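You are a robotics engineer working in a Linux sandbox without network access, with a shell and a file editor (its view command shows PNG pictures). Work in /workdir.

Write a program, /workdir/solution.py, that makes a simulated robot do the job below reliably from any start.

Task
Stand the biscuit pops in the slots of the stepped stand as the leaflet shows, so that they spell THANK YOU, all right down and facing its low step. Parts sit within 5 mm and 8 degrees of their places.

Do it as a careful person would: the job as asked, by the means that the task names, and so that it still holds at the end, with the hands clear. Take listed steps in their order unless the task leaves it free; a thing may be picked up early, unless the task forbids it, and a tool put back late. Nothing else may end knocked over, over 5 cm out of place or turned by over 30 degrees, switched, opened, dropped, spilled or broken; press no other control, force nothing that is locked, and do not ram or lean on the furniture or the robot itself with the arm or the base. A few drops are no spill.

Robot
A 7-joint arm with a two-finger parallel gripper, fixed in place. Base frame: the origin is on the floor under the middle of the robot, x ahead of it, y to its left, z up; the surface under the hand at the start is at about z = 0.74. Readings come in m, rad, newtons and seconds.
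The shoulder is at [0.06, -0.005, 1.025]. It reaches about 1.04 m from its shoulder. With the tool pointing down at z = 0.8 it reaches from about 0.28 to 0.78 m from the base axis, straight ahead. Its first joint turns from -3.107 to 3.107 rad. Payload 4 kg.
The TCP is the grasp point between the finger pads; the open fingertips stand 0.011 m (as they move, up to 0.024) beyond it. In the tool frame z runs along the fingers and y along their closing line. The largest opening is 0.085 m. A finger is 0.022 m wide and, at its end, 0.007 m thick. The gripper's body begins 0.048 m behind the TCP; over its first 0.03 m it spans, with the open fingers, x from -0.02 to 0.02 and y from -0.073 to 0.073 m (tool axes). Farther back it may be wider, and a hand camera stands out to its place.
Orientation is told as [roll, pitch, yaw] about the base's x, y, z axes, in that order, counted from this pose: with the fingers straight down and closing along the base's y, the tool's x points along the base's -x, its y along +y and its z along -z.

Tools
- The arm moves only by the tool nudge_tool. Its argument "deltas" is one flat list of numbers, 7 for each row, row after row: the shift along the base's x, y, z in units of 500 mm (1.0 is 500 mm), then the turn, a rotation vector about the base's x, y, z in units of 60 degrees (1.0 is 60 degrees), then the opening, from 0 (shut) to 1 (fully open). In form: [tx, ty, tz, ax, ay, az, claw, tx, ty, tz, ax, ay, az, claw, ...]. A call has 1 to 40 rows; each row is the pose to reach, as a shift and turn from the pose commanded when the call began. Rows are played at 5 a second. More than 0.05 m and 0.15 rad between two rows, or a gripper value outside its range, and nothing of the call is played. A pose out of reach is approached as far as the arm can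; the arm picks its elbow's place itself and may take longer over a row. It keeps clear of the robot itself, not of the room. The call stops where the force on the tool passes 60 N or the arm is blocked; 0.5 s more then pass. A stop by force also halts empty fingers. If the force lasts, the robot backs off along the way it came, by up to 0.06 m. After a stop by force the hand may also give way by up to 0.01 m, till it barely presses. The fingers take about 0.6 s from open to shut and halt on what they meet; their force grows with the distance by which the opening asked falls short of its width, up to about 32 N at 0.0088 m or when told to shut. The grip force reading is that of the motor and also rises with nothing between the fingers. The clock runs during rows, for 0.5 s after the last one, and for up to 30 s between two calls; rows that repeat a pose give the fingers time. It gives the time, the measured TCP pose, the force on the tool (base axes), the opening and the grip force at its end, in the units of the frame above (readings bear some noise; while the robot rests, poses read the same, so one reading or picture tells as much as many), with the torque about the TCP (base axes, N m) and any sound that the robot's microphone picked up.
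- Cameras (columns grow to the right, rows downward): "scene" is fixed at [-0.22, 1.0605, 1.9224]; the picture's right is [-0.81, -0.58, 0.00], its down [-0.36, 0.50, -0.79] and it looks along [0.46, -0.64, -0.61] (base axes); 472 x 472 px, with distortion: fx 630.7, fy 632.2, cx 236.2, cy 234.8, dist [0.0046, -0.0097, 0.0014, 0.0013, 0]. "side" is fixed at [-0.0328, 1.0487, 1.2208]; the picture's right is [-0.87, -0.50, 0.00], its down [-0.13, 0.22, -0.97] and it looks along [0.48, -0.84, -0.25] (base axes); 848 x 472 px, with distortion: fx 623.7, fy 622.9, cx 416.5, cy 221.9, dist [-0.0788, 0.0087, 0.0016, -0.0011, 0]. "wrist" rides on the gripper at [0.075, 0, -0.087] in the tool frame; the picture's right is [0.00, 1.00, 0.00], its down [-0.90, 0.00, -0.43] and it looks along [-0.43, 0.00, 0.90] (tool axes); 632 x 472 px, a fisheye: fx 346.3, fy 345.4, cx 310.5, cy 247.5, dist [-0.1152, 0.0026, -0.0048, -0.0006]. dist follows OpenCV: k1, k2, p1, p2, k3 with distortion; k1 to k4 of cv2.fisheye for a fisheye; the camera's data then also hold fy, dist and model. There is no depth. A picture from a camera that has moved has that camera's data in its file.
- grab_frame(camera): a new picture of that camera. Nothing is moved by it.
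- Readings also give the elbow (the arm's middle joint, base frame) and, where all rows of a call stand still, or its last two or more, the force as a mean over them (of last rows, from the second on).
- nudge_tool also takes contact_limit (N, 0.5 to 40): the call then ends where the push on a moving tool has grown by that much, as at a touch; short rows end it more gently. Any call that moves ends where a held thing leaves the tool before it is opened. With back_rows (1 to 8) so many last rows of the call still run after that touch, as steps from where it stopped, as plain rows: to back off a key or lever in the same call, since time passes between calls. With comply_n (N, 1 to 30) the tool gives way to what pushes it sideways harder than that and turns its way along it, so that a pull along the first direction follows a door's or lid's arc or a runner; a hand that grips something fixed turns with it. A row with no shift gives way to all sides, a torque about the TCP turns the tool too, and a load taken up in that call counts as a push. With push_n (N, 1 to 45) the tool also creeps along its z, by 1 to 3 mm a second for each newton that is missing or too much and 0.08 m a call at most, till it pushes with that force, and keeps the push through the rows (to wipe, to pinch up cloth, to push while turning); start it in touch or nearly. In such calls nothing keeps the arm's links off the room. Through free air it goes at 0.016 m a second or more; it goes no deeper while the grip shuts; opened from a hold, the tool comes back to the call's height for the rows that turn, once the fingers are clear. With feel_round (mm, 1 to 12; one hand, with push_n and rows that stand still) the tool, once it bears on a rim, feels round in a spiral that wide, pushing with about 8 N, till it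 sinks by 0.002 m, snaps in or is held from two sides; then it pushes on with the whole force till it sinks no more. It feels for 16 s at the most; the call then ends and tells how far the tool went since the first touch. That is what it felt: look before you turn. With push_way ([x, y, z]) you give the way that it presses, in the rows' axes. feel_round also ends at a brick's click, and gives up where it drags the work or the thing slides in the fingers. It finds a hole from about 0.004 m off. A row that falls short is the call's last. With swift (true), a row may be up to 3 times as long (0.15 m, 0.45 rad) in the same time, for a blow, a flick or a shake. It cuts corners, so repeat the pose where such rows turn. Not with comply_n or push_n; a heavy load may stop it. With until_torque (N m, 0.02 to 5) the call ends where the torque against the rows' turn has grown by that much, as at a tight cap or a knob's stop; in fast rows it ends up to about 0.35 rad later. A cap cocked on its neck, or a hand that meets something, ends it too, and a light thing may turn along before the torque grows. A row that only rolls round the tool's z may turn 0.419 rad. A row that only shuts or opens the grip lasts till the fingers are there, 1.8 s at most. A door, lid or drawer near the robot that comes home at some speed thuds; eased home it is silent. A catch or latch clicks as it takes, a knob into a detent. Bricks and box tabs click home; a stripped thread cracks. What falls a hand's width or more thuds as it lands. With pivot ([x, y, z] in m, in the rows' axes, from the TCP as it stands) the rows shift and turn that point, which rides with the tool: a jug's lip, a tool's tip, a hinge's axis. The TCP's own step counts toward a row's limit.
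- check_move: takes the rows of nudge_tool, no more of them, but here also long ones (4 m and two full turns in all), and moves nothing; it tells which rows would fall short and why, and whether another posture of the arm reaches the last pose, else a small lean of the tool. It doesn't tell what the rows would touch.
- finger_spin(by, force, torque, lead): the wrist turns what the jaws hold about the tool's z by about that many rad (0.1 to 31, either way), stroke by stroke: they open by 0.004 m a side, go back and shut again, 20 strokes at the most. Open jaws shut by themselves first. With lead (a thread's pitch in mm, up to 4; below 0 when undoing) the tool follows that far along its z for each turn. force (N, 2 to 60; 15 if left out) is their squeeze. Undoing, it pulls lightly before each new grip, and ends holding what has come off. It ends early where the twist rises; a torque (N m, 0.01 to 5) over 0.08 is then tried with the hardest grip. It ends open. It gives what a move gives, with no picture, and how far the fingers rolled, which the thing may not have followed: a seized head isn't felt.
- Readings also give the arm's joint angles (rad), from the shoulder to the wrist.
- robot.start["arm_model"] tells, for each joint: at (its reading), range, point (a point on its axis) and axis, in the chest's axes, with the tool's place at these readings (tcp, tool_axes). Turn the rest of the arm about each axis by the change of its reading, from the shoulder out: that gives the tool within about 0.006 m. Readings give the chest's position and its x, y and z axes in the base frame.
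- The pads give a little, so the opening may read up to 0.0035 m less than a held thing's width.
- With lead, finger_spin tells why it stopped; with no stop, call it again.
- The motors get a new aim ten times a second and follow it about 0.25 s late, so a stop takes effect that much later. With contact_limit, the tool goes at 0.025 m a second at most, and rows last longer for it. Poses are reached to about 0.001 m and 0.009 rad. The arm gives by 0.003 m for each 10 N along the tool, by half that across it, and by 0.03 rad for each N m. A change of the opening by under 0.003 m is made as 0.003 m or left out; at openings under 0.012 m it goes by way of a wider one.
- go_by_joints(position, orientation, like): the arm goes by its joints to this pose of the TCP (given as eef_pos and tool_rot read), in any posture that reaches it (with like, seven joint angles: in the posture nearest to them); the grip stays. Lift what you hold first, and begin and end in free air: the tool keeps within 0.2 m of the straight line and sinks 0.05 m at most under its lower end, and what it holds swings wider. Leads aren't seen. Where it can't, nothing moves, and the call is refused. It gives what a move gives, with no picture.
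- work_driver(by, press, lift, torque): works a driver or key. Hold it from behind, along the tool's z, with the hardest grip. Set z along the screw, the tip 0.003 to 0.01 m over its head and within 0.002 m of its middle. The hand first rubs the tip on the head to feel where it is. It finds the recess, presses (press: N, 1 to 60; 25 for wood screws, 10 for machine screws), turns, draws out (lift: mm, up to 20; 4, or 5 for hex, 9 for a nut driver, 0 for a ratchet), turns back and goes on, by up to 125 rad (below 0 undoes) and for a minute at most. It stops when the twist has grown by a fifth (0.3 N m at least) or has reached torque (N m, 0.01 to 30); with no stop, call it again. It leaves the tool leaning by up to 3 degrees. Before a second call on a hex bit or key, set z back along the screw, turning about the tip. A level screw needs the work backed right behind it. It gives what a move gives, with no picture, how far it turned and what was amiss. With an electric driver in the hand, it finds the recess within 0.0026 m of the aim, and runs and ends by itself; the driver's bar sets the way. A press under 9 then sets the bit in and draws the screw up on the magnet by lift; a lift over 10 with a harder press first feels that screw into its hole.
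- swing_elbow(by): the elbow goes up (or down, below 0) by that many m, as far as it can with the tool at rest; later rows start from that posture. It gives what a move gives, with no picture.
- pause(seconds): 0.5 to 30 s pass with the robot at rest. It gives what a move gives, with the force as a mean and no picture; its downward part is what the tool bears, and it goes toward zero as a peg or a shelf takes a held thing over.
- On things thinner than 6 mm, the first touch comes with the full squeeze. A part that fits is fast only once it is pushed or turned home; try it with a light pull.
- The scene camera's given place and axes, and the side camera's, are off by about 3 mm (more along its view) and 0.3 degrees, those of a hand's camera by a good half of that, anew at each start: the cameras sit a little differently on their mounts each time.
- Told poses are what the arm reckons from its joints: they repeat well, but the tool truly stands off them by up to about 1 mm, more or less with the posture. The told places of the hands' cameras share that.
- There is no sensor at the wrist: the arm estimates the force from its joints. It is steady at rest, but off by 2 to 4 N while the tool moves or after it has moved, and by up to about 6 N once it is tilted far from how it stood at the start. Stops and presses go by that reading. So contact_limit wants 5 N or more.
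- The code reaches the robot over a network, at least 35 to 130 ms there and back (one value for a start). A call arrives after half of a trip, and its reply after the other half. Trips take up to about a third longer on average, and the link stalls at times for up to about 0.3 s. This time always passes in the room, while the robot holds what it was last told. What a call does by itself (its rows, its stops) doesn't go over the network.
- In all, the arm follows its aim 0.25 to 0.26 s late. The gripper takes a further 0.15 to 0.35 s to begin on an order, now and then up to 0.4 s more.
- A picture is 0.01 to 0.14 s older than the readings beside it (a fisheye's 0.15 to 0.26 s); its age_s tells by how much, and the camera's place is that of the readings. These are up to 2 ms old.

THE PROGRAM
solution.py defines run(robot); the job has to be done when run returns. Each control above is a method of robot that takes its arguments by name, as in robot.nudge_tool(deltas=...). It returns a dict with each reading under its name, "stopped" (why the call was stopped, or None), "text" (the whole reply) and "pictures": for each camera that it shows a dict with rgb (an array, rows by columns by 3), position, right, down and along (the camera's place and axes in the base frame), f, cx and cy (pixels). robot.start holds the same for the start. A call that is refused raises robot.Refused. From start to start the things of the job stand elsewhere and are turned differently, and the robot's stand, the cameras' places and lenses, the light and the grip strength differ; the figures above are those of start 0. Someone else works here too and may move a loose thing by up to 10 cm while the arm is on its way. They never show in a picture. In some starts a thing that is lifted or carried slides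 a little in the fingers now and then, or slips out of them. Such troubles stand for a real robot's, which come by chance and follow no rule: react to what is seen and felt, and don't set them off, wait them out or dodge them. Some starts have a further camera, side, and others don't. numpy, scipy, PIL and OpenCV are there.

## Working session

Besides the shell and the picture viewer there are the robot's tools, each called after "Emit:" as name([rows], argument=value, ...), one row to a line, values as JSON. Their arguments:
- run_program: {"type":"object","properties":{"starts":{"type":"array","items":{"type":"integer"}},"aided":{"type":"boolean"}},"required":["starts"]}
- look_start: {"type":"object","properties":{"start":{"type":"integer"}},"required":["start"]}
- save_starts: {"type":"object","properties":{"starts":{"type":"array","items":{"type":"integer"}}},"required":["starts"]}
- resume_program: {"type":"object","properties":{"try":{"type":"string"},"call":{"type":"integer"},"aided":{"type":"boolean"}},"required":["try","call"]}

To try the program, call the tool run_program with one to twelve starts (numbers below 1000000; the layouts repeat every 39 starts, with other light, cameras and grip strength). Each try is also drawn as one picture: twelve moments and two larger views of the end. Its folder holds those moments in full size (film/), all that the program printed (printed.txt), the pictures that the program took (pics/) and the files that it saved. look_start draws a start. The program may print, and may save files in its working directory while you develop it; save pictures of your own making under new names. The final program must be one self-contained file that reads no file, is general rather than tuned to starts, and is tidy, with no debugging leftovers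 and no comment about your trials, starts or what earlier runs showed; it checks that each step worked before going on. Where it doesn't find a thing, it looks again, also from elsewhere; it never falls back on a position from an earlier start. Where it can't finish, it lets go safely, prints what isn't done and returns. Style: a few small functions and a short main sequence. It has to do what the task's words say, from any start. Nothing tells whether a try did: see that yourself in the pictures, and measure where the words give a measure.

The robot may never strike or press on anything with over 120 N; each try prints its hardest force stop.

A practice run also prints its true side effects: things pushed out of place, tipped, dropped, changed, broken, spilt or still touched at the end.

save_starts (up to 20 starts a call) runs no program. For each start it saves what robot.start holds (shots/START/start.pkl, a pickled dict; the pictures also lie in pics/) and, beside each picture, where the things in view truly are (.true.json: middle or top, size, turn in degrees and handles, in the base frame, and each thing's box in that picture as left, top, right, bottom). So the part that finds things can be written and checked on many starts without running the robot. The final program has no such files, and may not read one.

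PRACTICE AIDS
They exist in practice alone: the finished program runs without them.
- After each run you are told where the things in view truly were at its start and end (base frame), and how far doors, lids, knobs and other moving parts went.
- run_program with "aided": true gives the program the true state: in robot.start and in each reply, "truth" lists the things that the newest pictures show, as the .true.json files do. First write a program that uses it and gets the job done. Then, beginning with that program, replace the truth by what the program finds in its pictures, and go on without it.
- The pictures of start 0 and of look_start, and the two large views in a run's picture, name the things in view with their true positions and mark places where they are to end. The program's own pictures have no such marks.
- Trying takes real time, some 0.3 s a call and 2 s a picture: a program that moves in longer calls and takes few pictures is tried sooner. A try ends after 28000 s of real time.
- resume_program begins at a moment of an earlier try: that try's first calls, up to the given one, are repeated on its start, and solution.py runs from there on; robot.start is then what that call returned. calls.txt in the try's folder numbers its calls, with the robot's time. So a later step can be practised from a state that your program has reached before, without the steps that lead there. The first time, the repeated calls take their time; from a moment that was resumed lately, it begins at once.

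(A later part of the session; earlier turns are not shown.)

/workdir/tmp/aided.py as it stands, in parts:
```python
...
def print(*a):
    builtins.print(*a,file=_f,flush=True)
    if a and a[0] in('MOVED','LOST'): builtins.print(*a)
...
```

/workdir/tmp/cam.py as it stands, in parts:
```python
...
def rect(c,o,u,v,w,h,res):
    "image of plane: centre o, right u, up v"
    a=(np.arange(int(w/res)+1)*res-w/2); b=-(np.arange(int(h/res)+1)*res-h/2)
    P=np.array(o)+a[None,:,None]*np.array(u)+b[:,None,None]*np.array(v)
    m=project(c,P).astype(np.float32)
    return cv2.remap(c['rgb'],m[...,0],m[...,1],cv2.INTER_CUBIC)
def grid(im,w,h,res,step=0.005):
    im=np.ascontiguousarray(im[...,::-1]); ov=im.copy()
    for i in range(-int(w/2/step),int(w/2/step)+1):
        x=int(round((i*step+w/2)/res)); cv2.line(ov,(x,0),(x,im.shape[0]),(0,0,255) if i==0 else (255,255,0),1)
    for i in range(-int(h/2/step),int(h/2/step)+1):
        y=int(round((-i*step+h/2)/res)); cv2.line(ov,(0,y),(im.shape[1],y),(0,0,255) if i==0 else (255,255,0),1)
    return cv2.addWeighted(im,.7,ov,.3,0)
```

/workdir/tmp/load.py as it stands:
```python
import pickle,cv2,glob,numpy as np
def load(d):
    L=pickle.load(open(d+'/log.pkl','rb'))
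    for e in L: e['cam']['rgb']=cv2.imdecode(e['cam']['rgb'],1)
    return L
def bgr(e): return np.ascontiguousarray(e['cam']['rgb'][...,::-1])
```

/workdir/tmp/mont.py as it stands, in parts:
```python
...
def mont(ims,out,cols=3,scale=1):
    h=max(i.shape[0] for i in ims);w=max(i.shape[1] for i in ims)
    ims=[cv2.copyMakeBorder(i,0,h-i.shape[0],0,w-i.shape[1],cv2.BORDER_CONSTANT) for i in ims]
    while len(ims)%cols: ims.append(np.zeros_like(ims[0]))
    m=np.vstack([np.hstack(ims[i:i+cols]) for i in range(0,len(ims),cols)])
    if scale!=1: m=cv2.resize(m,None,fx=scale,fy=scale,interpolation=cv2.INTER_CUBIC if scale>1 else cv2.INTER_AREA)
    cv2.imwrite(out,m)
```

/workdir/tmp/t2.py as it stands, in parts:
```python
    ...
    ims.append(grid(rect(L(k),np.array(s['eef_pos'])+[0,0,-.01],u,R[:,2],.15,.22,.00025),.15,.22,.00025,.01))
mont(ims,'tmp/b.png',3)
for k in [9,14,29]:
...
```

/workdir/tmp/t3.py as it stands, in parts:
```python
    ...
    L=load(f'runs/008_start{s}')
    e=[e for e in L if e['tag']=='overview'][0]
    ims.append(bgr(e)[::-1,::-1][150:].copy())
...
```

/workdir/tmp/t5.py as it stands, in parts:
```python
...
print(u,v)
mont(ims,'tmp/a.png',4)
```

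Emit:
run_program(starts=[3,4,26,8,9,11], aided=true)

```text
start 3: the program ran to its end; ended at 126 s after 95 calls; force stops 0; side effects: none; picture: runs/009_start3/film.png
truly, at the start (base frame, m): stepped stand middle [0.676, -0.063, 0.795], turned -98.0 degrees; teddy biscuit pop middle [0.703, 0.267, 0.794], turned -94.0 degrees; flower biscuit pop middle [0.702, -0.417, 0.793], turned -90.0 degrees; teddy biscuit pop middle [0.626, -0.33, 0.794], turned -90.0 degrees; letter t biscuit pop middle [0.624, 0.244, 0.794], turned -94.0 degrees; letter h biscuit pop middle [0.694, 0.152, 0.794], turned -94.0 degrees; letter a biscuit pop middle [0.701, -0.301, 0.794], turned -90.0 degrees; letter n biscuit pop middle [0.625, -0.388, 0.794], turned -90.0 degrees; letter k biscuit pop middle [0.706, 0.325, 0.794], turned -94.0 degrees; heart biscuit pop middle [0.629, 0.302, 0.793], turned -94.0 degrees; letter y biscuit pop middle [0.625, -0.272, 0.794], turned -90.0 degrees; letter o biscuit pop middle [0.698, 0.21, 0.794], turned -94.0 degrees; letter u biscuit pop middle [0.62, 0.186, 0.794], turned -94.0 degrees; heart biscuit pop middle [0.702, -0.359, 0.793], turned -90.0 degrees; drying block middle [0.666, 0.241, 0.754], turned -94.0 degrees
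truly, at the end (base frame, m): stepped stand middle [0.676, -0.063, 0.795], turned -98.0 degrees; teddy biscuit pop middle [0.703, 0.267, 0.794], turned -94.0 degrees; flower biscuit pop middle [0.379, 0.137, 0.745], turned -85.0 degrees; teddy biscuit pop middle [0.383, -0.305, 0.745], turned -62.0 degrees; letter t biscuit pop middle [0.624, 0.244, 0.794], turned -94.0 degrees; letter h biscuit pop middle [0.694, 0.152, 0.794], turned -94.0 degrees; letter a biscuit pop middle [0.7, -0.301, 0.794], turned -90.0 degrees; letter n biscuit pop middle [0.374, -0.235, 0.745], turned -92.0 degrees; letter k biscuit pop middle [0.706, 0.325, 0.794], turned -94.0 degrees; heart biscuit pop middle [0.629, 0.302, 0.793], turned -94.0 degrees; letter y biscuit pop middle [0.31, 0.044, 0.746], turned -90.0 degrees; letter o biscuit pop middle [0.698, 0.21, 0.794], turned -94.0 degrees; letter u biscuit pop middle [0.62, 0.186, 0.794], turned -94.0 degrees; heart biscuit pop middle [0.701, -0.359, 0.793], turned -90.0 degrees; drying block middle [0.666, 0.241, 0.754], turned -94.0 degrees
joints 12.0 [-0.024, 0.119, -0.021, 1.623, 0.0, 1.398, -1.571] [0.4199, -0.0002, 1.0799] None
drop y 0.01 [0.42  0.039 0.824] [0.31, 0.044, 0.746] -90.0 90 [0.74, 0.751] {}
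drop teddyR 0.05 [ 0.42  -0.295  0.864] [0.383, -0.305, 0.745] -62.0 90 [0.74, 0.749] {}
drop n 0.11 [ 0.42  -0.236  0.924] [0.374, -0.235, 0.745] -92.0 90 [0.74, 0.751] {}
drop flower 0.03 [0.42  0.15  0.844] [0.379, 0.137, 0.745] -85.0 90 [0.74, 0.749] {}

start 4: the program ran to its end; ended at 122 s after 96 calls; force stops 0; side effects: none; picture: runs/009_start4/film.png
truly, at the start (base frame, m): stepped stand middle [0.601, 0.098, 0.795], turned -95.0 degrees; teddy biscuit pop middle [0.631, 0.42, 0.794], turned -89.0 degrees; flower biscuit pop middle [0.652, -0.267, 0.793], turned -90.0 degrees; teddy biscuit pop middle [0.575, -0.18, 0.794], turned -90.0 degrees; letter t biscuit pop middle [0.554, 0.389, 0.794], turned -89.0 degrees; letter h biscuit pop middle [0.632, 0.304, 0.794], turned -89.0 degrees; letter a biscuit pop middle [0.651, -0.151, 0.794], turned -90.0 degrees; letter n biscuit pop middle [0.575, -0.238, 0.794], turned -90.0 degrees; letter k biscuit pop middle [0.629, 0.478, 0.794], turned -89.0 degrees; heart biscuit pop middle [0.555, 0.447, 0.793], turned -89.0 degrees; letter y biscuit pop middle [0.575, -0.122, 0.794], turned -90.0 degrees; letter o biscuit pop middle [0.631, 0.362, 0.794], turned -89.0 degrees; letter u biscuit pop middle [0.555, 0.331, 0.794], turned -89.0 degrees; heart biscuit pop middle [0.651, -0.209, 0.793], turned -90.0 degrees; waiting block middle [0.616, -0.195, 0.754], turned -90.0 degrees
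truly, at the end (base frame, m): stepped stand middle [0.601, 0.098, 0.795], turned -95.0 degrees; teddy biscuit pop middle [0.631, 0.42, 0.794], turned -89.0 degrees; flower biscuit pop middle [0.397, -0.017, 0.745], turned 118.0 degrees; teddy biscuit pop middle [0.384, -0.101, 0.745], turned -46.0 degrees; letter t biscuit pop middle [0.554, 0.389, 0.794], turned -89.0 degrees; letter h biscuit pop middle [0.632, 0.304, 0.794], turned -89.0 degrees; letter a biscuit pop middle [0.65, -0.151, 0.794], turned -90.0 degrees; letter n biscuit pop middle [0.36, 0.263, 0.746], turned -88.0 degrees; letter k biscuit pop middle [0.629, 0.478, 0.794], turned -89.0 degrees; heart biscuit pop middle [0.555, 0.447, 0.793], turned -89.0 degrees; letter y biscuit pop middle [0.303, 0.081, 0.746], turned -87.0 degrees; letter o biscuit pop middle [0.631, 0.362, 0.794], turned -89.0 degrees; letter u biscuit pop middle [0.555, 0.331, 0.794], turned -89.0 degrees; heart biscuit pop middle [0.651, -0.209, 0.793], turned -90.0 degrees; waiting block middle [0.616, -0.195, 0.754], turned -90.0 degrees
joints 7.0 [-0.134, 0.122, -0.152, 1.621, 0.021, 1.396, -1.593] [0.42, 0.0001, 1.0798] None
drop y 0.01 [0.42  0.084 0.824] [0.303, 0.081, 0.746] -87.0 90 [0.74, 0.751] {}
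drop teddyR 0.05 [ 0.42  -0.111  0.864] [0.384, -0.101, 0.745] -46.0 90 [0.74, 0.749] {}
drop n 0.11 [0.42  0.264 0.924] [0.36, 0.263, 0.746] -88.0 90 [0.74, 0.751] {}
drop flower 0.03 [0.42  0.022 0.844] [0.397, -0.017, 0.745] 118.0 90 [0.74, 0.749] {}

start 26: the program ran to its end; ended at 130 s after 98 calls; force stops 0; side effects: none; picture: runs/009_start26/film.png
truly, at the start (base frame, m): stepped stand middle [0.592, 0.047, 0.795], turned -90.0 degrees; teddy biscuit pop middle [0.651, 0.357, 0.794], turned -91.0 degrees; flower biscuit pop middle [0.638, -0.313, 0.793], turned -81.0 degrees; teddy biscuit pop middle [0.549, -0.24, 0.794], turned -81.0 degrees; letter t biscuit pop middle [0.574, 0.328, 0.794], turned -91.0 degrees; letter h biscuit pop middle [0.649, 0.241, 0.794], turned -91.0 degrees; letter a biscuit pop middle [0.619, -0.199, 0.794], turned -81.0 degrees; letter n biscuit pop middle [0.558, -0.297, 0.794], turned -81.0 degrees; letter k biscuit pop middle [0.651, 0.415, 0.794], turned -91.0 degrees; heart biscuit pop middle [0.576, 0.386, 0.793], turned -91.0 degrees; letter y biscuit pop middle [0.539, -0.183, 0.794], turned -81.0 degrees; letter o biscuit pop middle [0.65, 0.299, 0.794], turned -91.0 degrees; letter u biscuit pop middle [0.574, 0.27, 0.794], turned -91.0 degrees; heart biscuit pop middle [0.629, -0.256, 0.793], turned -81.0 degrees; waiting block middle [0.592, -0.247, 0.754], turned -81.0 degrees; pop display leaflet middle [0.836, 0.075, 0.873], turned -91.0 degrees
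truly, at the end (base frame, m): stepped stand middle [0.592, 0.047, 0.795], turned -90.0 degrees; teddy biscuit pop middle [0.651, 0.357, 0.794], turned -91.0 degrees; flower biscuit pop middle [0.394, -0.119, 0.746], turned -89.0 degrees; teddy biscuit pop middle [0.39, -0.236, 0.745], turned -94.0 degrees; letter t biscuit pop middle [0.574, 0.328, 0.794], turned -91.0 degrees; letter h biscuit pop middle [0.649, 0.241, 0.794], turned -91.0 degrees; letter a biscuit pop middle [0.617, -0.199, 0.794], turned -81.0 degrees; letter n biscuit pop middle [0.358, -0.144, 0.746], turned 91.0 degrees; letter k biscuit pop middle [0.651, 0.415, 0.794], turned -91.0 degrees; heart biscuit pop middle [0.576, 0.386, 0.793], turned -91.0 degrees; letter y biscuit pop middle [0.309, -0.022, 0.746], turned -91.0 degrees; letter o biscuit pop middle [0.65, 0.299, 0.794], turned -91.0 degrees; letter u biscuit pop middle [0.574, 0.27, 0.794], turned -91.0 degrees; heart biscuit pop middle [0.627, -0.257, 0.793], turned -81.0 degrees; waiting block middle [0.59, -0.248, 0.754], turned -81.0 degrees
joints 12.7 [-0.127, 0.126, -0.143, 1.614, 0.017, 1.403, -1.583] [0.4206, -0.0001, 1.0803] None
drop y 0.01 [ 0.42  -0.023  0.824] [0.309, -0.022, 0.746] -91.0 90 [0.74, 0.751] {}
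drop teddyR 0.05 [ 0.42  -0.231  0.864] [0.39, -0.236, 0.745] -94.0 90 [0.74, 0.749] {}
drop n 0.11 [ 0.42  -0.19   0.924] [0.36, -0.142, 0.746] 93.0 90 [0.74, 0.751] {}
drop flower 0.03 [ 0.42  -0.127  0.844] [0.394, -0.119, 0.746] -89.0 88 [0.738, 0.755] {}

start 8: the program ran to its end; ended at 118 s after 90 calls; force stops 0; side effects: pp teddy2 on the floor; picture: runs/009_start8/film.png
truly, at the start (base frame, m): stepped stand middle [0.633, 0.037, 0.795], turned -98.0 degrees; teddy biscuit pop middle [0.673, 0.355, 0.794], turned -88.0 degrees; flower biscuit pop middle [0.701, -0.318, 0.793], turned -90.0 degrees; teddy biscuit pop middle [0.625, -0.231, 0.794], turned -90.0 degrees; letter t biscuit pop middle [0.598, 0.322, 0.794], turned -88.0 degrees; letter h biscuit pop middle [0.677, 0.239, 0.794], turned -88.0 degrees; letter a biscuit pop middle [0.701, -0.202, 0.794], turned -90.0 degrees; letter n biscuit pop middle [0.625, -0.289, 0.794], turned -90.0 degrees; letter k biscuit pop middle [0.67, 0.412, 0.794], turned -88.0 degrees; heart biscuit pop middle [0.596, 0.38, 0.793], turned -88.0 degrees; letter y biscuit pop middle [0.625, -0.173, 0.794], turned -90.0 degrees; letter o biscuit pop middle [0.675, 0.297, 0.794], turned -88.0 degrees; letter u biscuit pop middle [0.6, 0.264, 0.794], turned -88.0 degrees; heart biscuit pop middle [0.701, -0.26, 0.793], turned -90.0 degrees; waiting block middle [0.666, -0.245, 0.754], turned -90.0 degrees
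truly, at the end (base frame, m): stepped stand middle [0.633, 0.037, 0.795], turned -98.0 degrees; teddy biscuit pop middle [0.673, 0.355, 0.794], turned -88.0 degrees; flower biscuit pop middle [0.373, 0.066, 0.745], turned -88.0 degrees; teddy biscuit pop middle [0.115, 0.508, 0.004], turned -21.0 degrees; letter t biscuit pop middle [0.598, 0.322, 0.794], turned -88.0 degrees; letter h biscuit pop middle [0.677, 0.239, 0.794], turned -88.0 degrees; letter a biscuit pop middle [0.699, -0.201, 0.794], turned -90.0 degrees; letter n biscuit pop middle [0.384, -0.238, 0.745], turned -93.0 degrees; letter k biscuit pop middle [0.67, 0.412, 0.794], turned -88.0 degrees; heart biscuit pop middle [0.596, 0.38, 0.793], turned -88.0 degrees; letter y biscuit pop middle [0.343, 0.235, 0.746], turned -139.0 degrees; letter o biscuit pop middle [0.675, 0.297, 0.794], turned -88.0 degrees; letter u biscuit pop middle [0.6, 0.264, 0.794], turned -88.0 degrees; heart biscuit pop middle [0.7, -0.259, 0.793], turned -90.0 degrees; drying block middle [0.639, 0.324, 0.754], turned -88.0 degrees
joints 3.7 [-0.038, 0.119, -0.04, 1.623, 0.003, 1.398, -1.573] [0.4198, 0.0002, 1.08] None
drop y 0.01 [0.42  0.198 0.824] [0.343, 0.235, 0.746] -139.0 90 [0.74, 0.751] {}
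drop teddyR 0.05 [0.42  0.192 0.864] [0.115, 0.508, 0.004] -21.0 90 [0.0, 0.009] {}
drop n 0.11 [ 0.42  -0.231  0.924] [0.384, -0.238, 0.745] -93.0 90 [0.74, 0.751] {}
drop flower 0.03 [0.42  0.067 0.844] [0.373, 0.066, 0.745] -88.0 90 [0.74, 0.749] {}

start 9: the program ran to its end; ended at 124 s after 97 calls; force stops 0; side effects: none; picture: runs/009_start9/film.png
truly, at the start (base frame, m): stepped stand middle [0.625, 0.045, 0.795], turned -88.0 degrees; teddy biscuit pop middle [0.621, 0.367, 0.794], turned -86.0 degrees; flower biscuit pop middle [0.639, -0.314, 0.793], turned -85.0 degrees; teddy biscuit pop middle [0.557, -0.233, 0.794], turned -85.0 degrees; letter t biscuit pop middle [0.546, 0.332, 0.794], turned -86.0 degrees; letter h biscuit pop middle [0.628, 0.251, 0.794], turned -86.0 degrees; letter a biscuit pop middle [0.629, -0.198, 0.794], turned -85.0 degrees; letter n biscuit pop middle [0.561, -0.291, 0.794], turned -85.0 degrees; letter k biscuit pop middle [0.616, 0.424, 0.794], turned -86.0 degrees; heart biscuit pop middle [0.543, 0.39, 0.793], turned -86.0 degrees; letter y biscuit pop middle [0.551, -0.175, 0.794], turned -85.0 degrees; letter o biscuit pop middle [0.624, 0.309, 0.794], turned -86.0 degrees; letter u biscuit pop middle [0.551, 0.274, 0.794], turned -86.0 degrees; heart biscuit pop middle [0.635, -0.256, 0.793], turned -85.0 degrees; drying block middle [0.588, 0.335, 0.754], turned -86.0 degrees
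truly, at the end (base frame, m): stepped stand middle [0.625, 0.045, 0.795], turned -88.0 degrees; teddy biscuit pop middle [0.621, 0.367, 0.794], turned -86.0 degrees; flower biscuit pop middle [0.394, -0.228, 0.747], turned -63.0 degrees; teddy biscuit pop middle [0.376, -0.272, 0.744], turned -90.0 degrees; letter t biscuit pop middle [0.546, 0.332, 0.794], turned -86.0 degrees; letter h biscuit pop middle [0.628, 0.251, 0.794], turned -86.0 degrees; letter a biscuit pop middle [0.629, -0.198, 0.794], turned -85.0 degrees; letter n biscuit pop middle [0.389, 0.234, 0.746], turned -95.0 degrees; letter k biscuit pop middle [0.616, 0.424, 0.794], turned -86.0 degrees; heart biscuit pop middle [0.543, 0.39, 0.793], turned -86.0 degrees; letter y biscuit pop middle [0.305, -0.004, 0.746], turned -90.0 degrees; letter o biscuit pop middle [0.624, 0.309, 0.794], turned -86.0 degrees; letter u biscuit pop middle [0.551, 0.274, 0.794], turned -86.0 degrees; heart biscuit pop middle [0.635, -0.256, 0.793], turned -85.0 degrees; waiting block middle [0.598, -0.244, 0.754], turned -85.0 degrees
joints 11.7 [0.014, 0.117, 0.017, 1.625, -0.002, 1.396, -1.567] [0.4198, 0.0004, 1.0794] None
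drop y 0.01 [ 0.42  -0.005  0.824] [0.305, -0.004, 0.746] -90.0 90 [0.74, 0.751] {}
drop teddyR 0.05 [ 0.42  -0.273  0.864] [0.376, -0.272, 0.744] -90.0 90 [0.74, 0.749] {}
drop n 0.11 [0.42  0.231 0.924] [0.389, 0.234, 0.746] -95.0 90 [0.74, 0.751] {}
drop flower 0.03 [ 0.42  -0.217  0.844] [0.394, -0.228, 0.747] -63.0 83 [0.73, 0.763] {}

start 11: the program ran to its end; ended at 140 s after 106 calls; force stops 0; side effects: none; picture: runs/009_start11/film.png
truly, at the start (base frame, m): stepped stand middle [0.676, 0.042, 0.795], turned -89.0 degrees; teddy biscuit pop middle [0.671, 0.358, 0.794], turned -87.0 degrees; flower biscuit pop middle [0.702, -0.317, 0.793], turned -90.0 degrees; teddy biscuit pop middle [0.625, -0.23, 0.794], turned -90.0 degrees; letter t biscuit pop middle [0.596, 0.325, 0.794], turned -87.0 degrees; letter h biscuit pop middle [0.676, 0.242, 0.794], turned -87.0 degrees; letter a biscuit pop middle [0.701, -0.201, 0.794], turned -90.0 degrees; letter n biscuit pop middle [0.625, -0.288, 0.794], turned -90.0 degrees; letter k biscuit pop middle [0.667, 0.416, 0.794], turned -87.0 degrees; heart biscuit pop middle [0.594, 0.383, 0.793], turned -87.0 degrees; letter y biscuit pop middle [0.625, -0.172, 0.794], turned -90.0 degrees; letter o biscuit pop middle [0.673, 0.3, 0.794], turned -87.0 degrees; letter u biscuit pop middle [0.599, 0.267, 0.794], turned -87.0 degrees; heart biscuit pop middle [0.702, -0.259, 0.793], turned -90.0 degrees; waiting block middle [0.666, -0.245, 0.754], turned -90.0 degrees
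truly, at the end (base frame, m): stepped stand middle [0.676, 0.042, 0.795], turned -89.0 degrees; teddy biscuit pop middle [0.671, 0.358, 0.794], turned -87.0 degrees; flower biscuit pop middle [0.373, -0.061, 0.745], turned -80.0 degrees; teddy biscuit pop middle [0.375, 0.261, 0.745], turned -97.0 degrees; letter t biscuit pop middle [0.596, 0.325, 0.794], turned -87.0 degrees; letter h biscuit pop middle [0.676, 0.242, 0.794], turned -87.0 degrees; letter a biscuit pop middle [0.7, -0.201, 0.794], turned -90.0 degrees; letter n biscuit pop middle [0.361, 0.302, 0.749], turned -93.0 degrees; letter k biscuit pop middle [0.667, 0.416, 0.794], turned -87.0 degrees; heart biscuit pop middle [0.594, 0.383, 0.793], turned -87.0 degrees; letter y biscuit pop middle [0.305, 0.165, 0.746], turned -89.0 degrees; letter o biscuit pop middle [0.673, 0.3, 0.794], turned -87.0 degrees; letter u biscuit pop middle [0.599, 0.267, 0.794], turned -87.0 degrees; heart biscuit pop middle [0.701, -0.259, 0.793], turned -90.0 degrees; waiting block middle [0.666, -0.245, 0.754], turned -90.0 degrees
joints 3.0 [-0.059, 0.12, -0.059, 1.62, 0.003, 1.4, -1.573] [0.4199, 0.0003, 1.0802] None
drop y 0.01 [0.42  0.166 0.824] [0.305, 0.165, 0.746] -89.0 90 [0.74, 0.751] {}
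drop teddyR 0.05 [0.42  0.267 0.864] [0.376, 0.265, 0.745] -96.0 90 [0.74, 0.749] {}
drop n 0.11 [0.42  0.294 0.924] [0.361, 0.302, 0.749] -93.0 91 [0.738, 0.761] {}
drop flower 0.03 [ 0.42  -0.053  0.844] [0.373, -0.061, 0.745] -80.0 90 [0.74, 0.749] {}
```

```bash
cd /workdir; cat > tmp/t6.py <<'E'
import sys; sys.path.insert(0,'tmp')
from load import *; from mont import mont; from cam import *
L=load('runs/009_start26')
tags=['home','overview','cal 1','survey 1','look k','look teddyL','cal -1','survey -1','look flower']
ims=[]
for t in tags:
    e=[e for e in L if e['tag']==t][0]; im=bgr(e); cv2.putText(im,t,(10,20),0,.7,(255,255,255),2); ims.append(im)
mont(ims,'tmp/a.png',3,.8)
ims=[]
for s in (3,4,26,9):
  L=load(f'runs/009_start{s}')
  for e in L:
    if e['tag'].startswith('lying'):
        t=e['truth'][e['tag'].split()[1]]
        ims.append(np.ascontiguousarray(rect(e['cam'],[*t['centre'][:2],.748],[0,-1,0],[1,0,0],.14,.14,.0004)[...,::-1]))
mont(ims,'tmp/b.png',4)
E
python tmp/t6.py; grep -h "^  " runs/009_start26/out.txt | head -5
```

```text
   over t 14.2 p [0.419, 0.0, 1.0797] e [-1.   0.  -0.3  1.4  2.  -2.1] F [-0.7, 1.2, -1.0] o 0.03 0.1 [-0.15, -0.089, -0.129, 1.878, -0.023, 1.054, -1.543]
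   cal t 15.9 p [0.4713, 0.0477, 0.9486] e [-0.7  0.7 -1.4 -2.  -2.   0.2] F [-1.4, -0.8, -1.1] o 0.03 0.2 [-0.019, 0.36, -0.178, 1.756, 0.075, 1.031, -1.758]
   survey t 18.4 p [0.4112, 0.3272, 0.9699] e [-0.8  0.2 -0.1 -2.  -4.   0.2] F [-0.1, -1.5, -1.6] o 0.03 0.0 [0.602, 0.482, -0.227, 1.492, 0.117, 1.18, -2.421]
   cal t 38.5 p [0.4717, 0.0472, 0.9498] e [-0.3  0.2 -0.2  0.   0.  -3.2] F [-1.9, 0.3, -0.3] o 0.03 0.1 [-0.361, 0.433, -0.663, 1.74, 0.298, 1.07, 1.166]
   survey t 41.0 p [0.4108, -0.2331, 0.969] e [-1.2 -0.1 -1.   2.  -0.  -5.2] F [-0.2, 0.4, -1.6] o 0.03 0.2 [-1.03, 0.414, -0.62, 1.682, 0.26, 1.129, 1.904]
```

View /workdir/tmp/a.png

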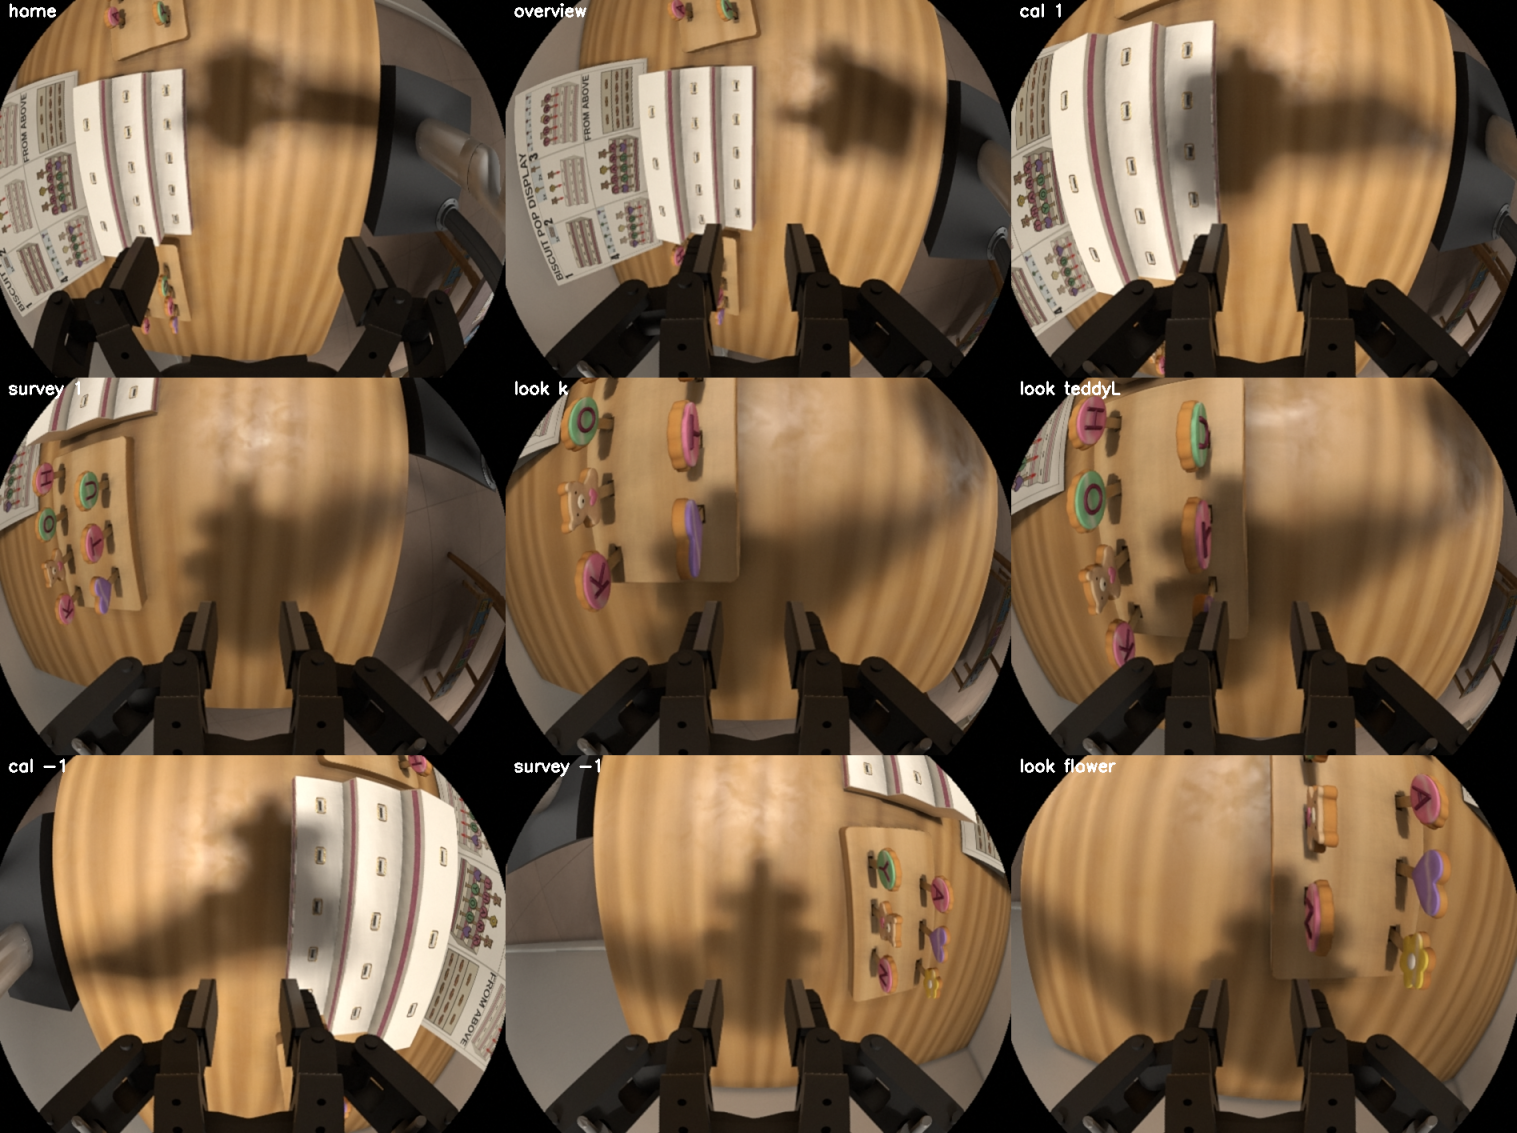

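View /workdir/tmp/b.png

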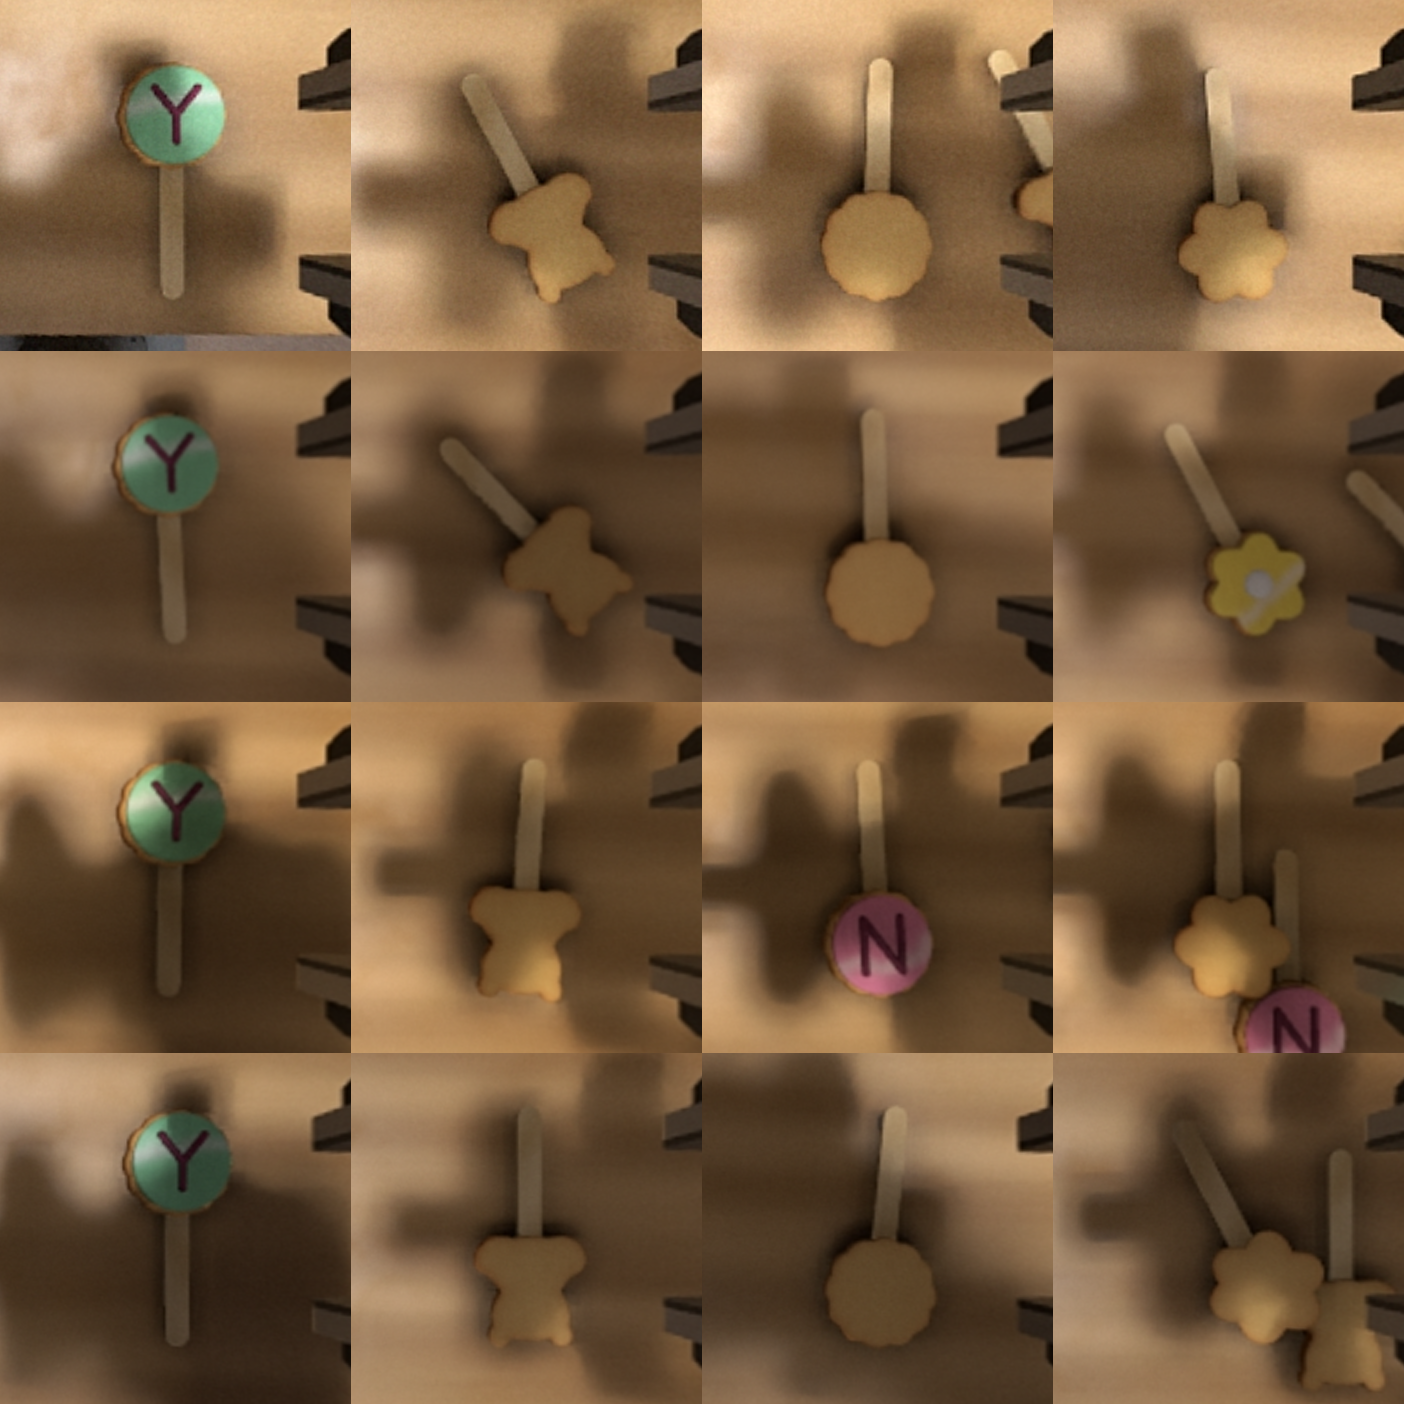

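```bash
cd /workdir; cat > tmp/t7.py <<'E'
import sys; sys.path.insert(0,'tmp')
from load import *; from mont import mont; from cam import *
d=pickle.load(open('runs/004_start0/f6.pkl','rb')); c=d['pictures']['wrist']; T=d['truth']
S=[t for t in T if 'stand' in t['name']][0]; h=np.radians(S['yaw']+90)
b=np.array([np.cos(h),np.sin(h),0]); l=np.array([-np.sin(h),np.cos(h),0]); C=np.array([*S['centre'][:2],0])
ims=[]
for off,z,lat in ((.05,.85,0),(0,.81,0),(0,.81,.054),(-.05,.77,0)):
    ims.append(grid(rect(c,C+off*b+lat*l+[0,0,z],-l,b,.03,.03,.0001),.03,.03,.0001,.0025))
d=pickle.load(open('runs/004_start0/f5.pkl','rb')); c=d['pictures']['wrist']
L=load('runs/009_start26')
for tag in ('cal 1','cal -1'):
  e=[e for e in L if e['tag']==tag][0]; S=e['truth']['stepped stand']; h=np.radians(S['yaw']+90)
  b=np.array([np.cos(h),np.sin(h),0]); l=np.array([-np.sin(h),np.cos(h),0]); C=np.array([*S['centre'][:2],0])
  for off,z in ((.025,.85),(-.025,.81)):
    ims.append(grid(rect(e['cam'],C+off*b+[0,0,z-.015],-l,[0,0,1],.06,.06,.0002),.06,.06,.0002))
L=load('runs/009_start3')
for n in ('teddyR','n','flower','y'):
    e=[e for e in L if e['tag']=='lying '+n][0]; t=e['truth'][n]; h=np.radians(t['yaw']+90); sg=1 if n=='y' else -1
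    b=np.array([np.cos(h),np.sin(h),0])*sg; l=np.array([-b[1],b[0],0])
    ims.append(grid(rect(e['cam'],np.array([*t['centre'][:2],.7495])+b*.026,-l,b,.06,.06,.0002),.06,.06,.0002))
mont(ims,'tmp/a.png',4,1.2)
E
python tmp/t7.py
```

```text
(no output)
```

View /workdir/tmp/a.png

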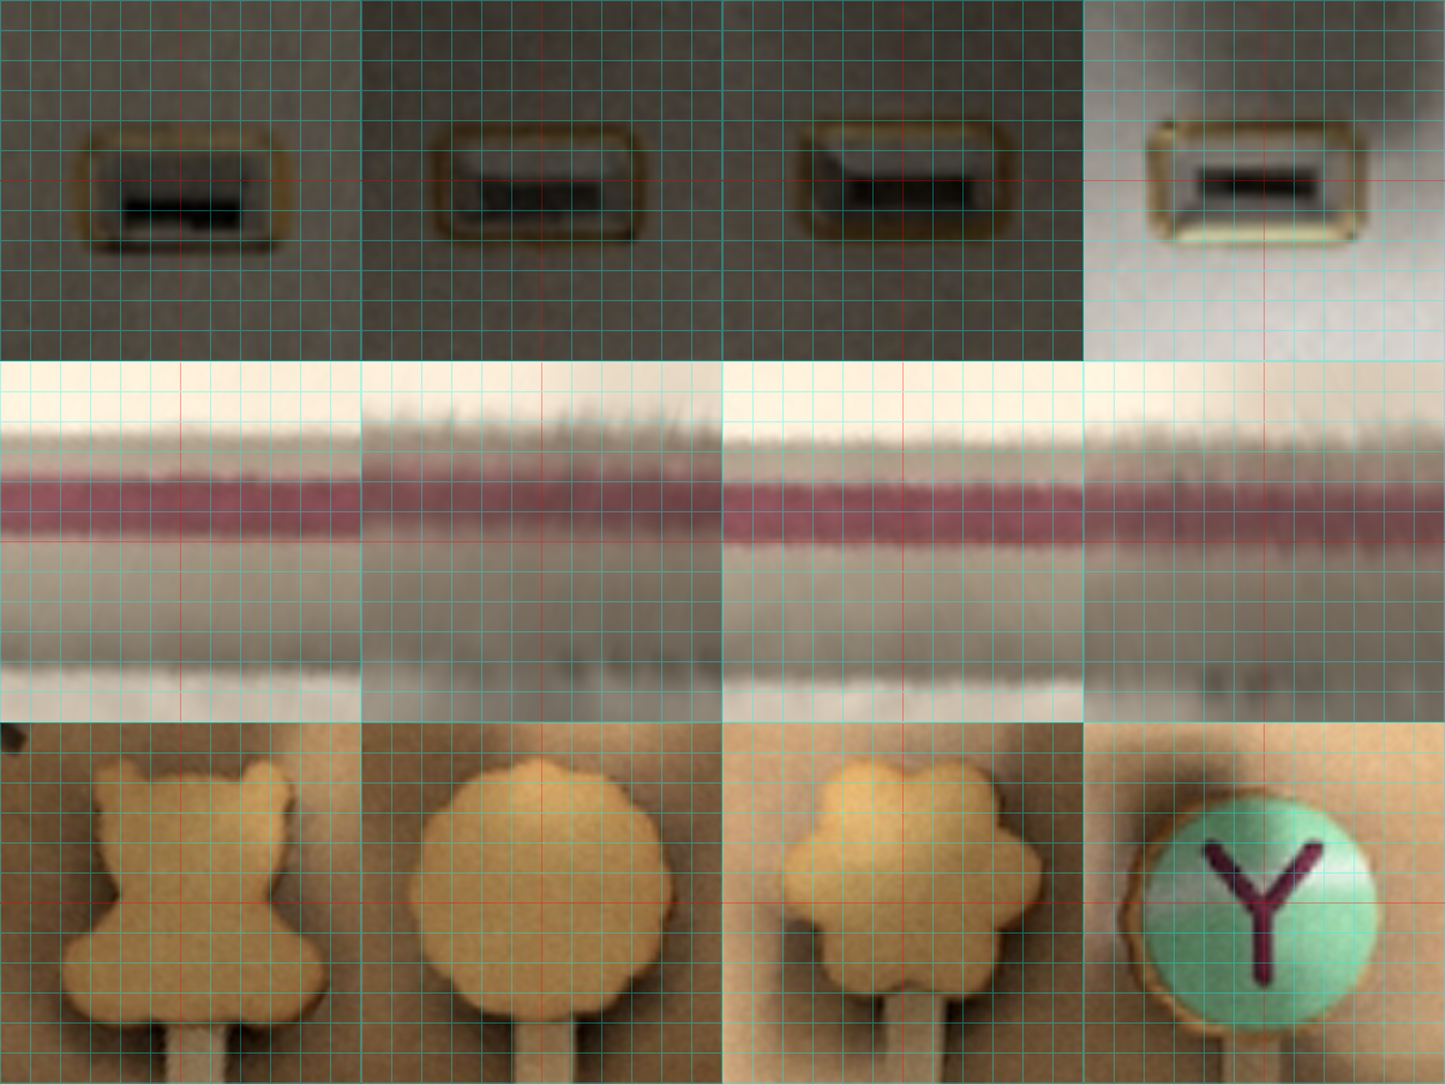

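```bash
cd /workdir; cat > tmp/vis.py <<'E'
import itertools
import cv2
import numpy as np
from scipy.optimize import least_squares
from scipy.spatial.transform import Rotation

MM = 0.001
UP = np.array([0.0, 0.0, 1.0])
deg = np.radians
TABLE = 0.74

STEPS = [(0.05, 0.85, 0.080, ["teddy", "flower", "teddy"]),
         (0.00, 0.81, 0.054, ["T", "H", "A", "N", "K"]),
         (-0.05, 0.77, 0.054, ["heart", "Y", "O", "U", "heart"])]
SLOTS = [(name, np.array([x, pitch * ((len(row) - 1) / 2 - i), z]))
         for x, z, pitch, row in STEPS for i, name in enumerate(row)]

def back(h): return np.array([np.cos(h), np.sin(h), 0.0])
def left(h): return np.array([-np.sin(h), np.cos(h), 0.0])
def placed(place, points):
    return place[:3] + np.asarray(points) @ np.array([back(place[3]), left(place[3]), UP])

WB=0.4
def tone(rgb):
    r, g, b = np.moveaxis(np.log(np.float32(rgb) + 6), -1, 0)
    return np.stack([r - g, b - g, WB/3 * (r + g + b)], -1)

class View:
    def __init__(self, picture, mount=np.zeros(6)):
        self.picture = picture
        self.tones = tone(cv2.GaussianBlur(np.float32(picture["rgb"]), (0, 0), 0.8))
        self.mount = mount
    def pixels(self, points):
        p = self.picture
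        axes = np.array([p["right"], p["down"], p["along"]])
        origin = p["position"] + self.mount[:3] @ axes
        axes = Rotation.from_rotvec(self.mount[3:]).as_matrix() @ axes
        x, y, z = np.moveaxis((points - origin.astype(points.dtype)) @ axes.T.astype(points.dtype), -1, 0)
        r = np.hypot(x, y) + 1e-9
        a = np.arctan2(r, z)
        k = p["dist"]; a2=a*a
        s = a * (1 + a2 * (k[0] + a2 * (k[1] + a2 * (k[2] + a2 * k[3])))) / r
        return p["cx"] + p["f"] * x * s, p["cy"] + p["fy"] * y * s
    def score(self, model, places):
        inside, outside, contrast = model
        c, s = np.cos(places[:, 3:]), np.sin(places[:, 3:])
        seen = []
        for x, y, z in (inside.T, outside.T):
            points = places[:, None, :3] + np.stack([c * x - s * y, s * x + c * y, 0 * c + z], -1)
            seen.append(cv2.remap(self.tones, *self.pixels(points), cv2.INTER_LINEAR, borderMode=cv2.BORDER_REPLICATE))
        step = seen[0] - seen[1]
        return (np.einsum('nmc,mc->nm',step,contrast) / np.sqrt(np.einsum('nmc,nmc->nm',step,step) + EPS**2 * np.einsum('mc,mc->m',contrast,contrast)) / np.linalg.norm(contrast,axis=1)).mean(1)
    def search(self, model, place, span, step):
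        step = np.array(step, float); count = np.round(np.array(span) / np.maximum(step,1e-9))
        for _ in range(5):
            grid = np.stack(np.meshgrid(*[np.arange(-n, n + 1) for n in count]), -1).reshape(-1, 4)
            places = np.float32(place + grid * step)
            scores = np.concatenate([self.score(model, places[i:i + 2000]) for i in range(0, len(places), 2000)])
            place = places[scores.argmax()]
            count, step = 2 * (count > 0), step / 2
        return np.float64(place), scores.max()
EPS=0.5
def edge(path, inner, outer, colours, spacing=3):
    "path runs anticlockwise round the inside; (u, v, inside/outside)"
    path = np.array(path, float)
    along = np.r_[0, np.cumsum(np.linalg.norm(np.diff(path, axis=0), axis=1))]
    n = max(round(along[-1] / spacing), 1)
    knots = np.stack([np.interp(np.linspace(0, along[-1], n + 1), along, c) for c in path.T], 1)
    mid, d = (knots[1:] + knots[:-1]) / 2, np.diff(knots, axis=0)
    out = d[:, ::-1] * [1, -1] / np.linalg.norm(d, axis=1)[:, None]
    return np.c_[mid + inner * out, mid + outer * out, np.tile(tone(colours[0]) - tone(colours[1]), (n, 1))]
def stroke(path, width, colours, spacing=3):
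    return np.r_[edge(path, 0, width, colours, spacing), edge(path, 0, -width, colours, spacing)]
def solid(origin, u, v, *edges):
    e = np.concatenate(edges); axes = np.array([u, v])
    return np.c_[(origin + e[:, :2] @ axes) * MM, (origin + e[:, 2:4] @ axes) * MM, e[:, 4:]]
def model(*parts):
    return np.split(np.float32(np.concatenate(parts)), 3, axis=1)
def ring(rx, ry=None, x=0, y=0, a=0, b=360):
    t = deg(np.linspace(a, b, 49))
    return np.c_[x + rx * np.cos(t), y + (ry or rx) * np.sin(t)]
def mirrored(half):
    half = np.reshape(half, (-1, 2))
    return np.r_[half, half[-2::-1] * [-1, 1]]

WHITE, WOOD, ROSE, GOLD = (200, 200, 200), (190, 150, 105), (130, 85, 100), (170, 145, 90)
FLAT = (0, -1, 0), (1, 0, 0)
FRONT = (0, -1, 0), (0, 0, 1)
STAND = model(*[part for x, z, _, _ in STEPS for part in (
    solid((x / MM - 25, 0, z / MM - 11.5), *FRONT, stroke([(-138, 0), (138, 0)], 14, (ROSE, WHITE), 20)),
    solid((x / MM, 0, z / MM), *FLAT, edge([(140, -20), (140, 20)], -5, 5, (WHITE, WOOD), 6), edge([(-140, 20), (-140, -20)], -5, 5, (WHITE, WOOD), 6)))])
RIM = model(solid((0, 0, 0.5), *FLAT, edge(mirrored([0, -4.4, 7, -4.4, 8.3, -3, 8.3, 3, 7, 4.4, 0, 4.4]), 0, 2.5, (GOLD, WHITE), 1.5)))

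def find_rim(view, stand, slot, span=7 * MM):
    return view.search(RIM, np.r_[placed(stand, slot), stand[3]], (span, span, 0, 0), (MM, MM, 0, 0))

def calibrate(views, stand):
    found = [(view, slot, *find_rim(view, stand, slot)) for view in views for _, slot in SLOTS]
    found = [(view, slot, np.array(view.pixels(rim[:3]))) for view, slot, rim, score in found if score > 0.35]
    def misfit(x):
        for view in views: view.mount = x[3:]
        place = np.insert(x[:3], 2, 0)
        errors = [np.array(view.pixels(placed(place, slot))) - pixel for view, slot, pixel in found]
        return np.r_[np.ravel(errors) / 0.5, x[3:6] / 0.002, x[6:] / 0.004]
    fit = least_squares(misfit, np.r_[np.delete(stand, 2), np.zeros(6)], loss="soft_l1", x_scale=1e-3)
    return np.insert(fit.x[:3], 2, 0), fit.x[3:], len(found), np.median(abs(fit.fun))*.5
E
cat > tmp/t8.py <<'E'
import sys,time; sys.path.insert(0,'tmp')
from load import *; from vis import *
import glob
M={}
for d in sorted(glob.glob('runs/009_start*')):
    L=load(d); g=lambda t:[e for e in L if e['tag']==t][0]
    S=g('home')['truth']['stepped stand']; T=np.array([*S['centre'][:2],0,deg(S['yaw']+90)])
    f=lambda p:((p-T)*[1e3,1e3,0,57.3])[[0,1,3]].round(1)
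    out=[d[5:]]
    for tag in ('home','overview'):
        t0=time.time(); p,s=View(g(tag)['cam']).search(STAND,[.62,0,0,0],(.17,.25,0,deg(30)),(.006,.01,0,deg(2.5))); out+=[f(p),round(float(s),2)]
    V=[View(g(t)['cam']) for t in ('cal 1','cal -1')]
    print(*out,round(time.time()-t0,1))
    print('   rims',[round(float(find_rim(v,p,s)[1]),2) for v in V for _,s in SLOTS])
    st,m,n,r=calibrate(V,p); print('   ',f(st),(m*1e3).round(1),n,r.round(2)); M[d]=m
pickle.dump(M,open('tmp/mounts.pkl','wb'))
E
python tmp/t8.py
```

```text
Traceback (most recent call last):
  File "/workdir/tmp/t8.py", line 11, in <module>
    t0=time.time(); p,s=View(g(tag)['cam']).search(STAND,[.62,0,0,0],(.17,.25,0,deg(30)),(.006,.01,0,deg(2.5))); out+=[f(p),round(float(s),2)]
                        ~~~~~~~~~~~~~~~~~~~~~~~~~~^^^^^^^^^^^^^^^^^^^^^^^^^^^^^^^^^^^^^^^^^^^^^^^^^^^^^^^^^^^^^
  File "/workdir/tmp/vis.py", line 58, in search
    scores = np.concatenate([self.score(model, places[i:i + 2000]) for i in range(0, len(places), 2000)])
                             ~~~~~~~~~~^^^^^^^^^^^^^^^^^^^^^^^^^^^
  File "/workdir/tmp/vis.py", line 50, in score
    seen.append(cv2.remap(self.tones, *self.pixels(points), cv2.INTER_LINEAR, borderMode=cv2.BORDER_REPLICATE))
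                ~~~~~~~~~^^^^^^^^^^^^^^^^^^^^^^^^^^^^^^^^^^^^^^^^^^^^^^^^^^^^^^^^^^^^^^^^^^^^^^^^^^^^^^^^^^^^^
cv2.error: OpenCV(4.12.0) /io/opencv/modules/imgproc/src/imgwarp.cpp:1821: error: (-215:Assertion failed) ((map1.type() == CV_32FC2 || map1.type() == CV_16SC2) && map2.empty()) || (map1.type() == CV_32FC1 && map2.type() == CV_32FC1) in function 'remap'
```

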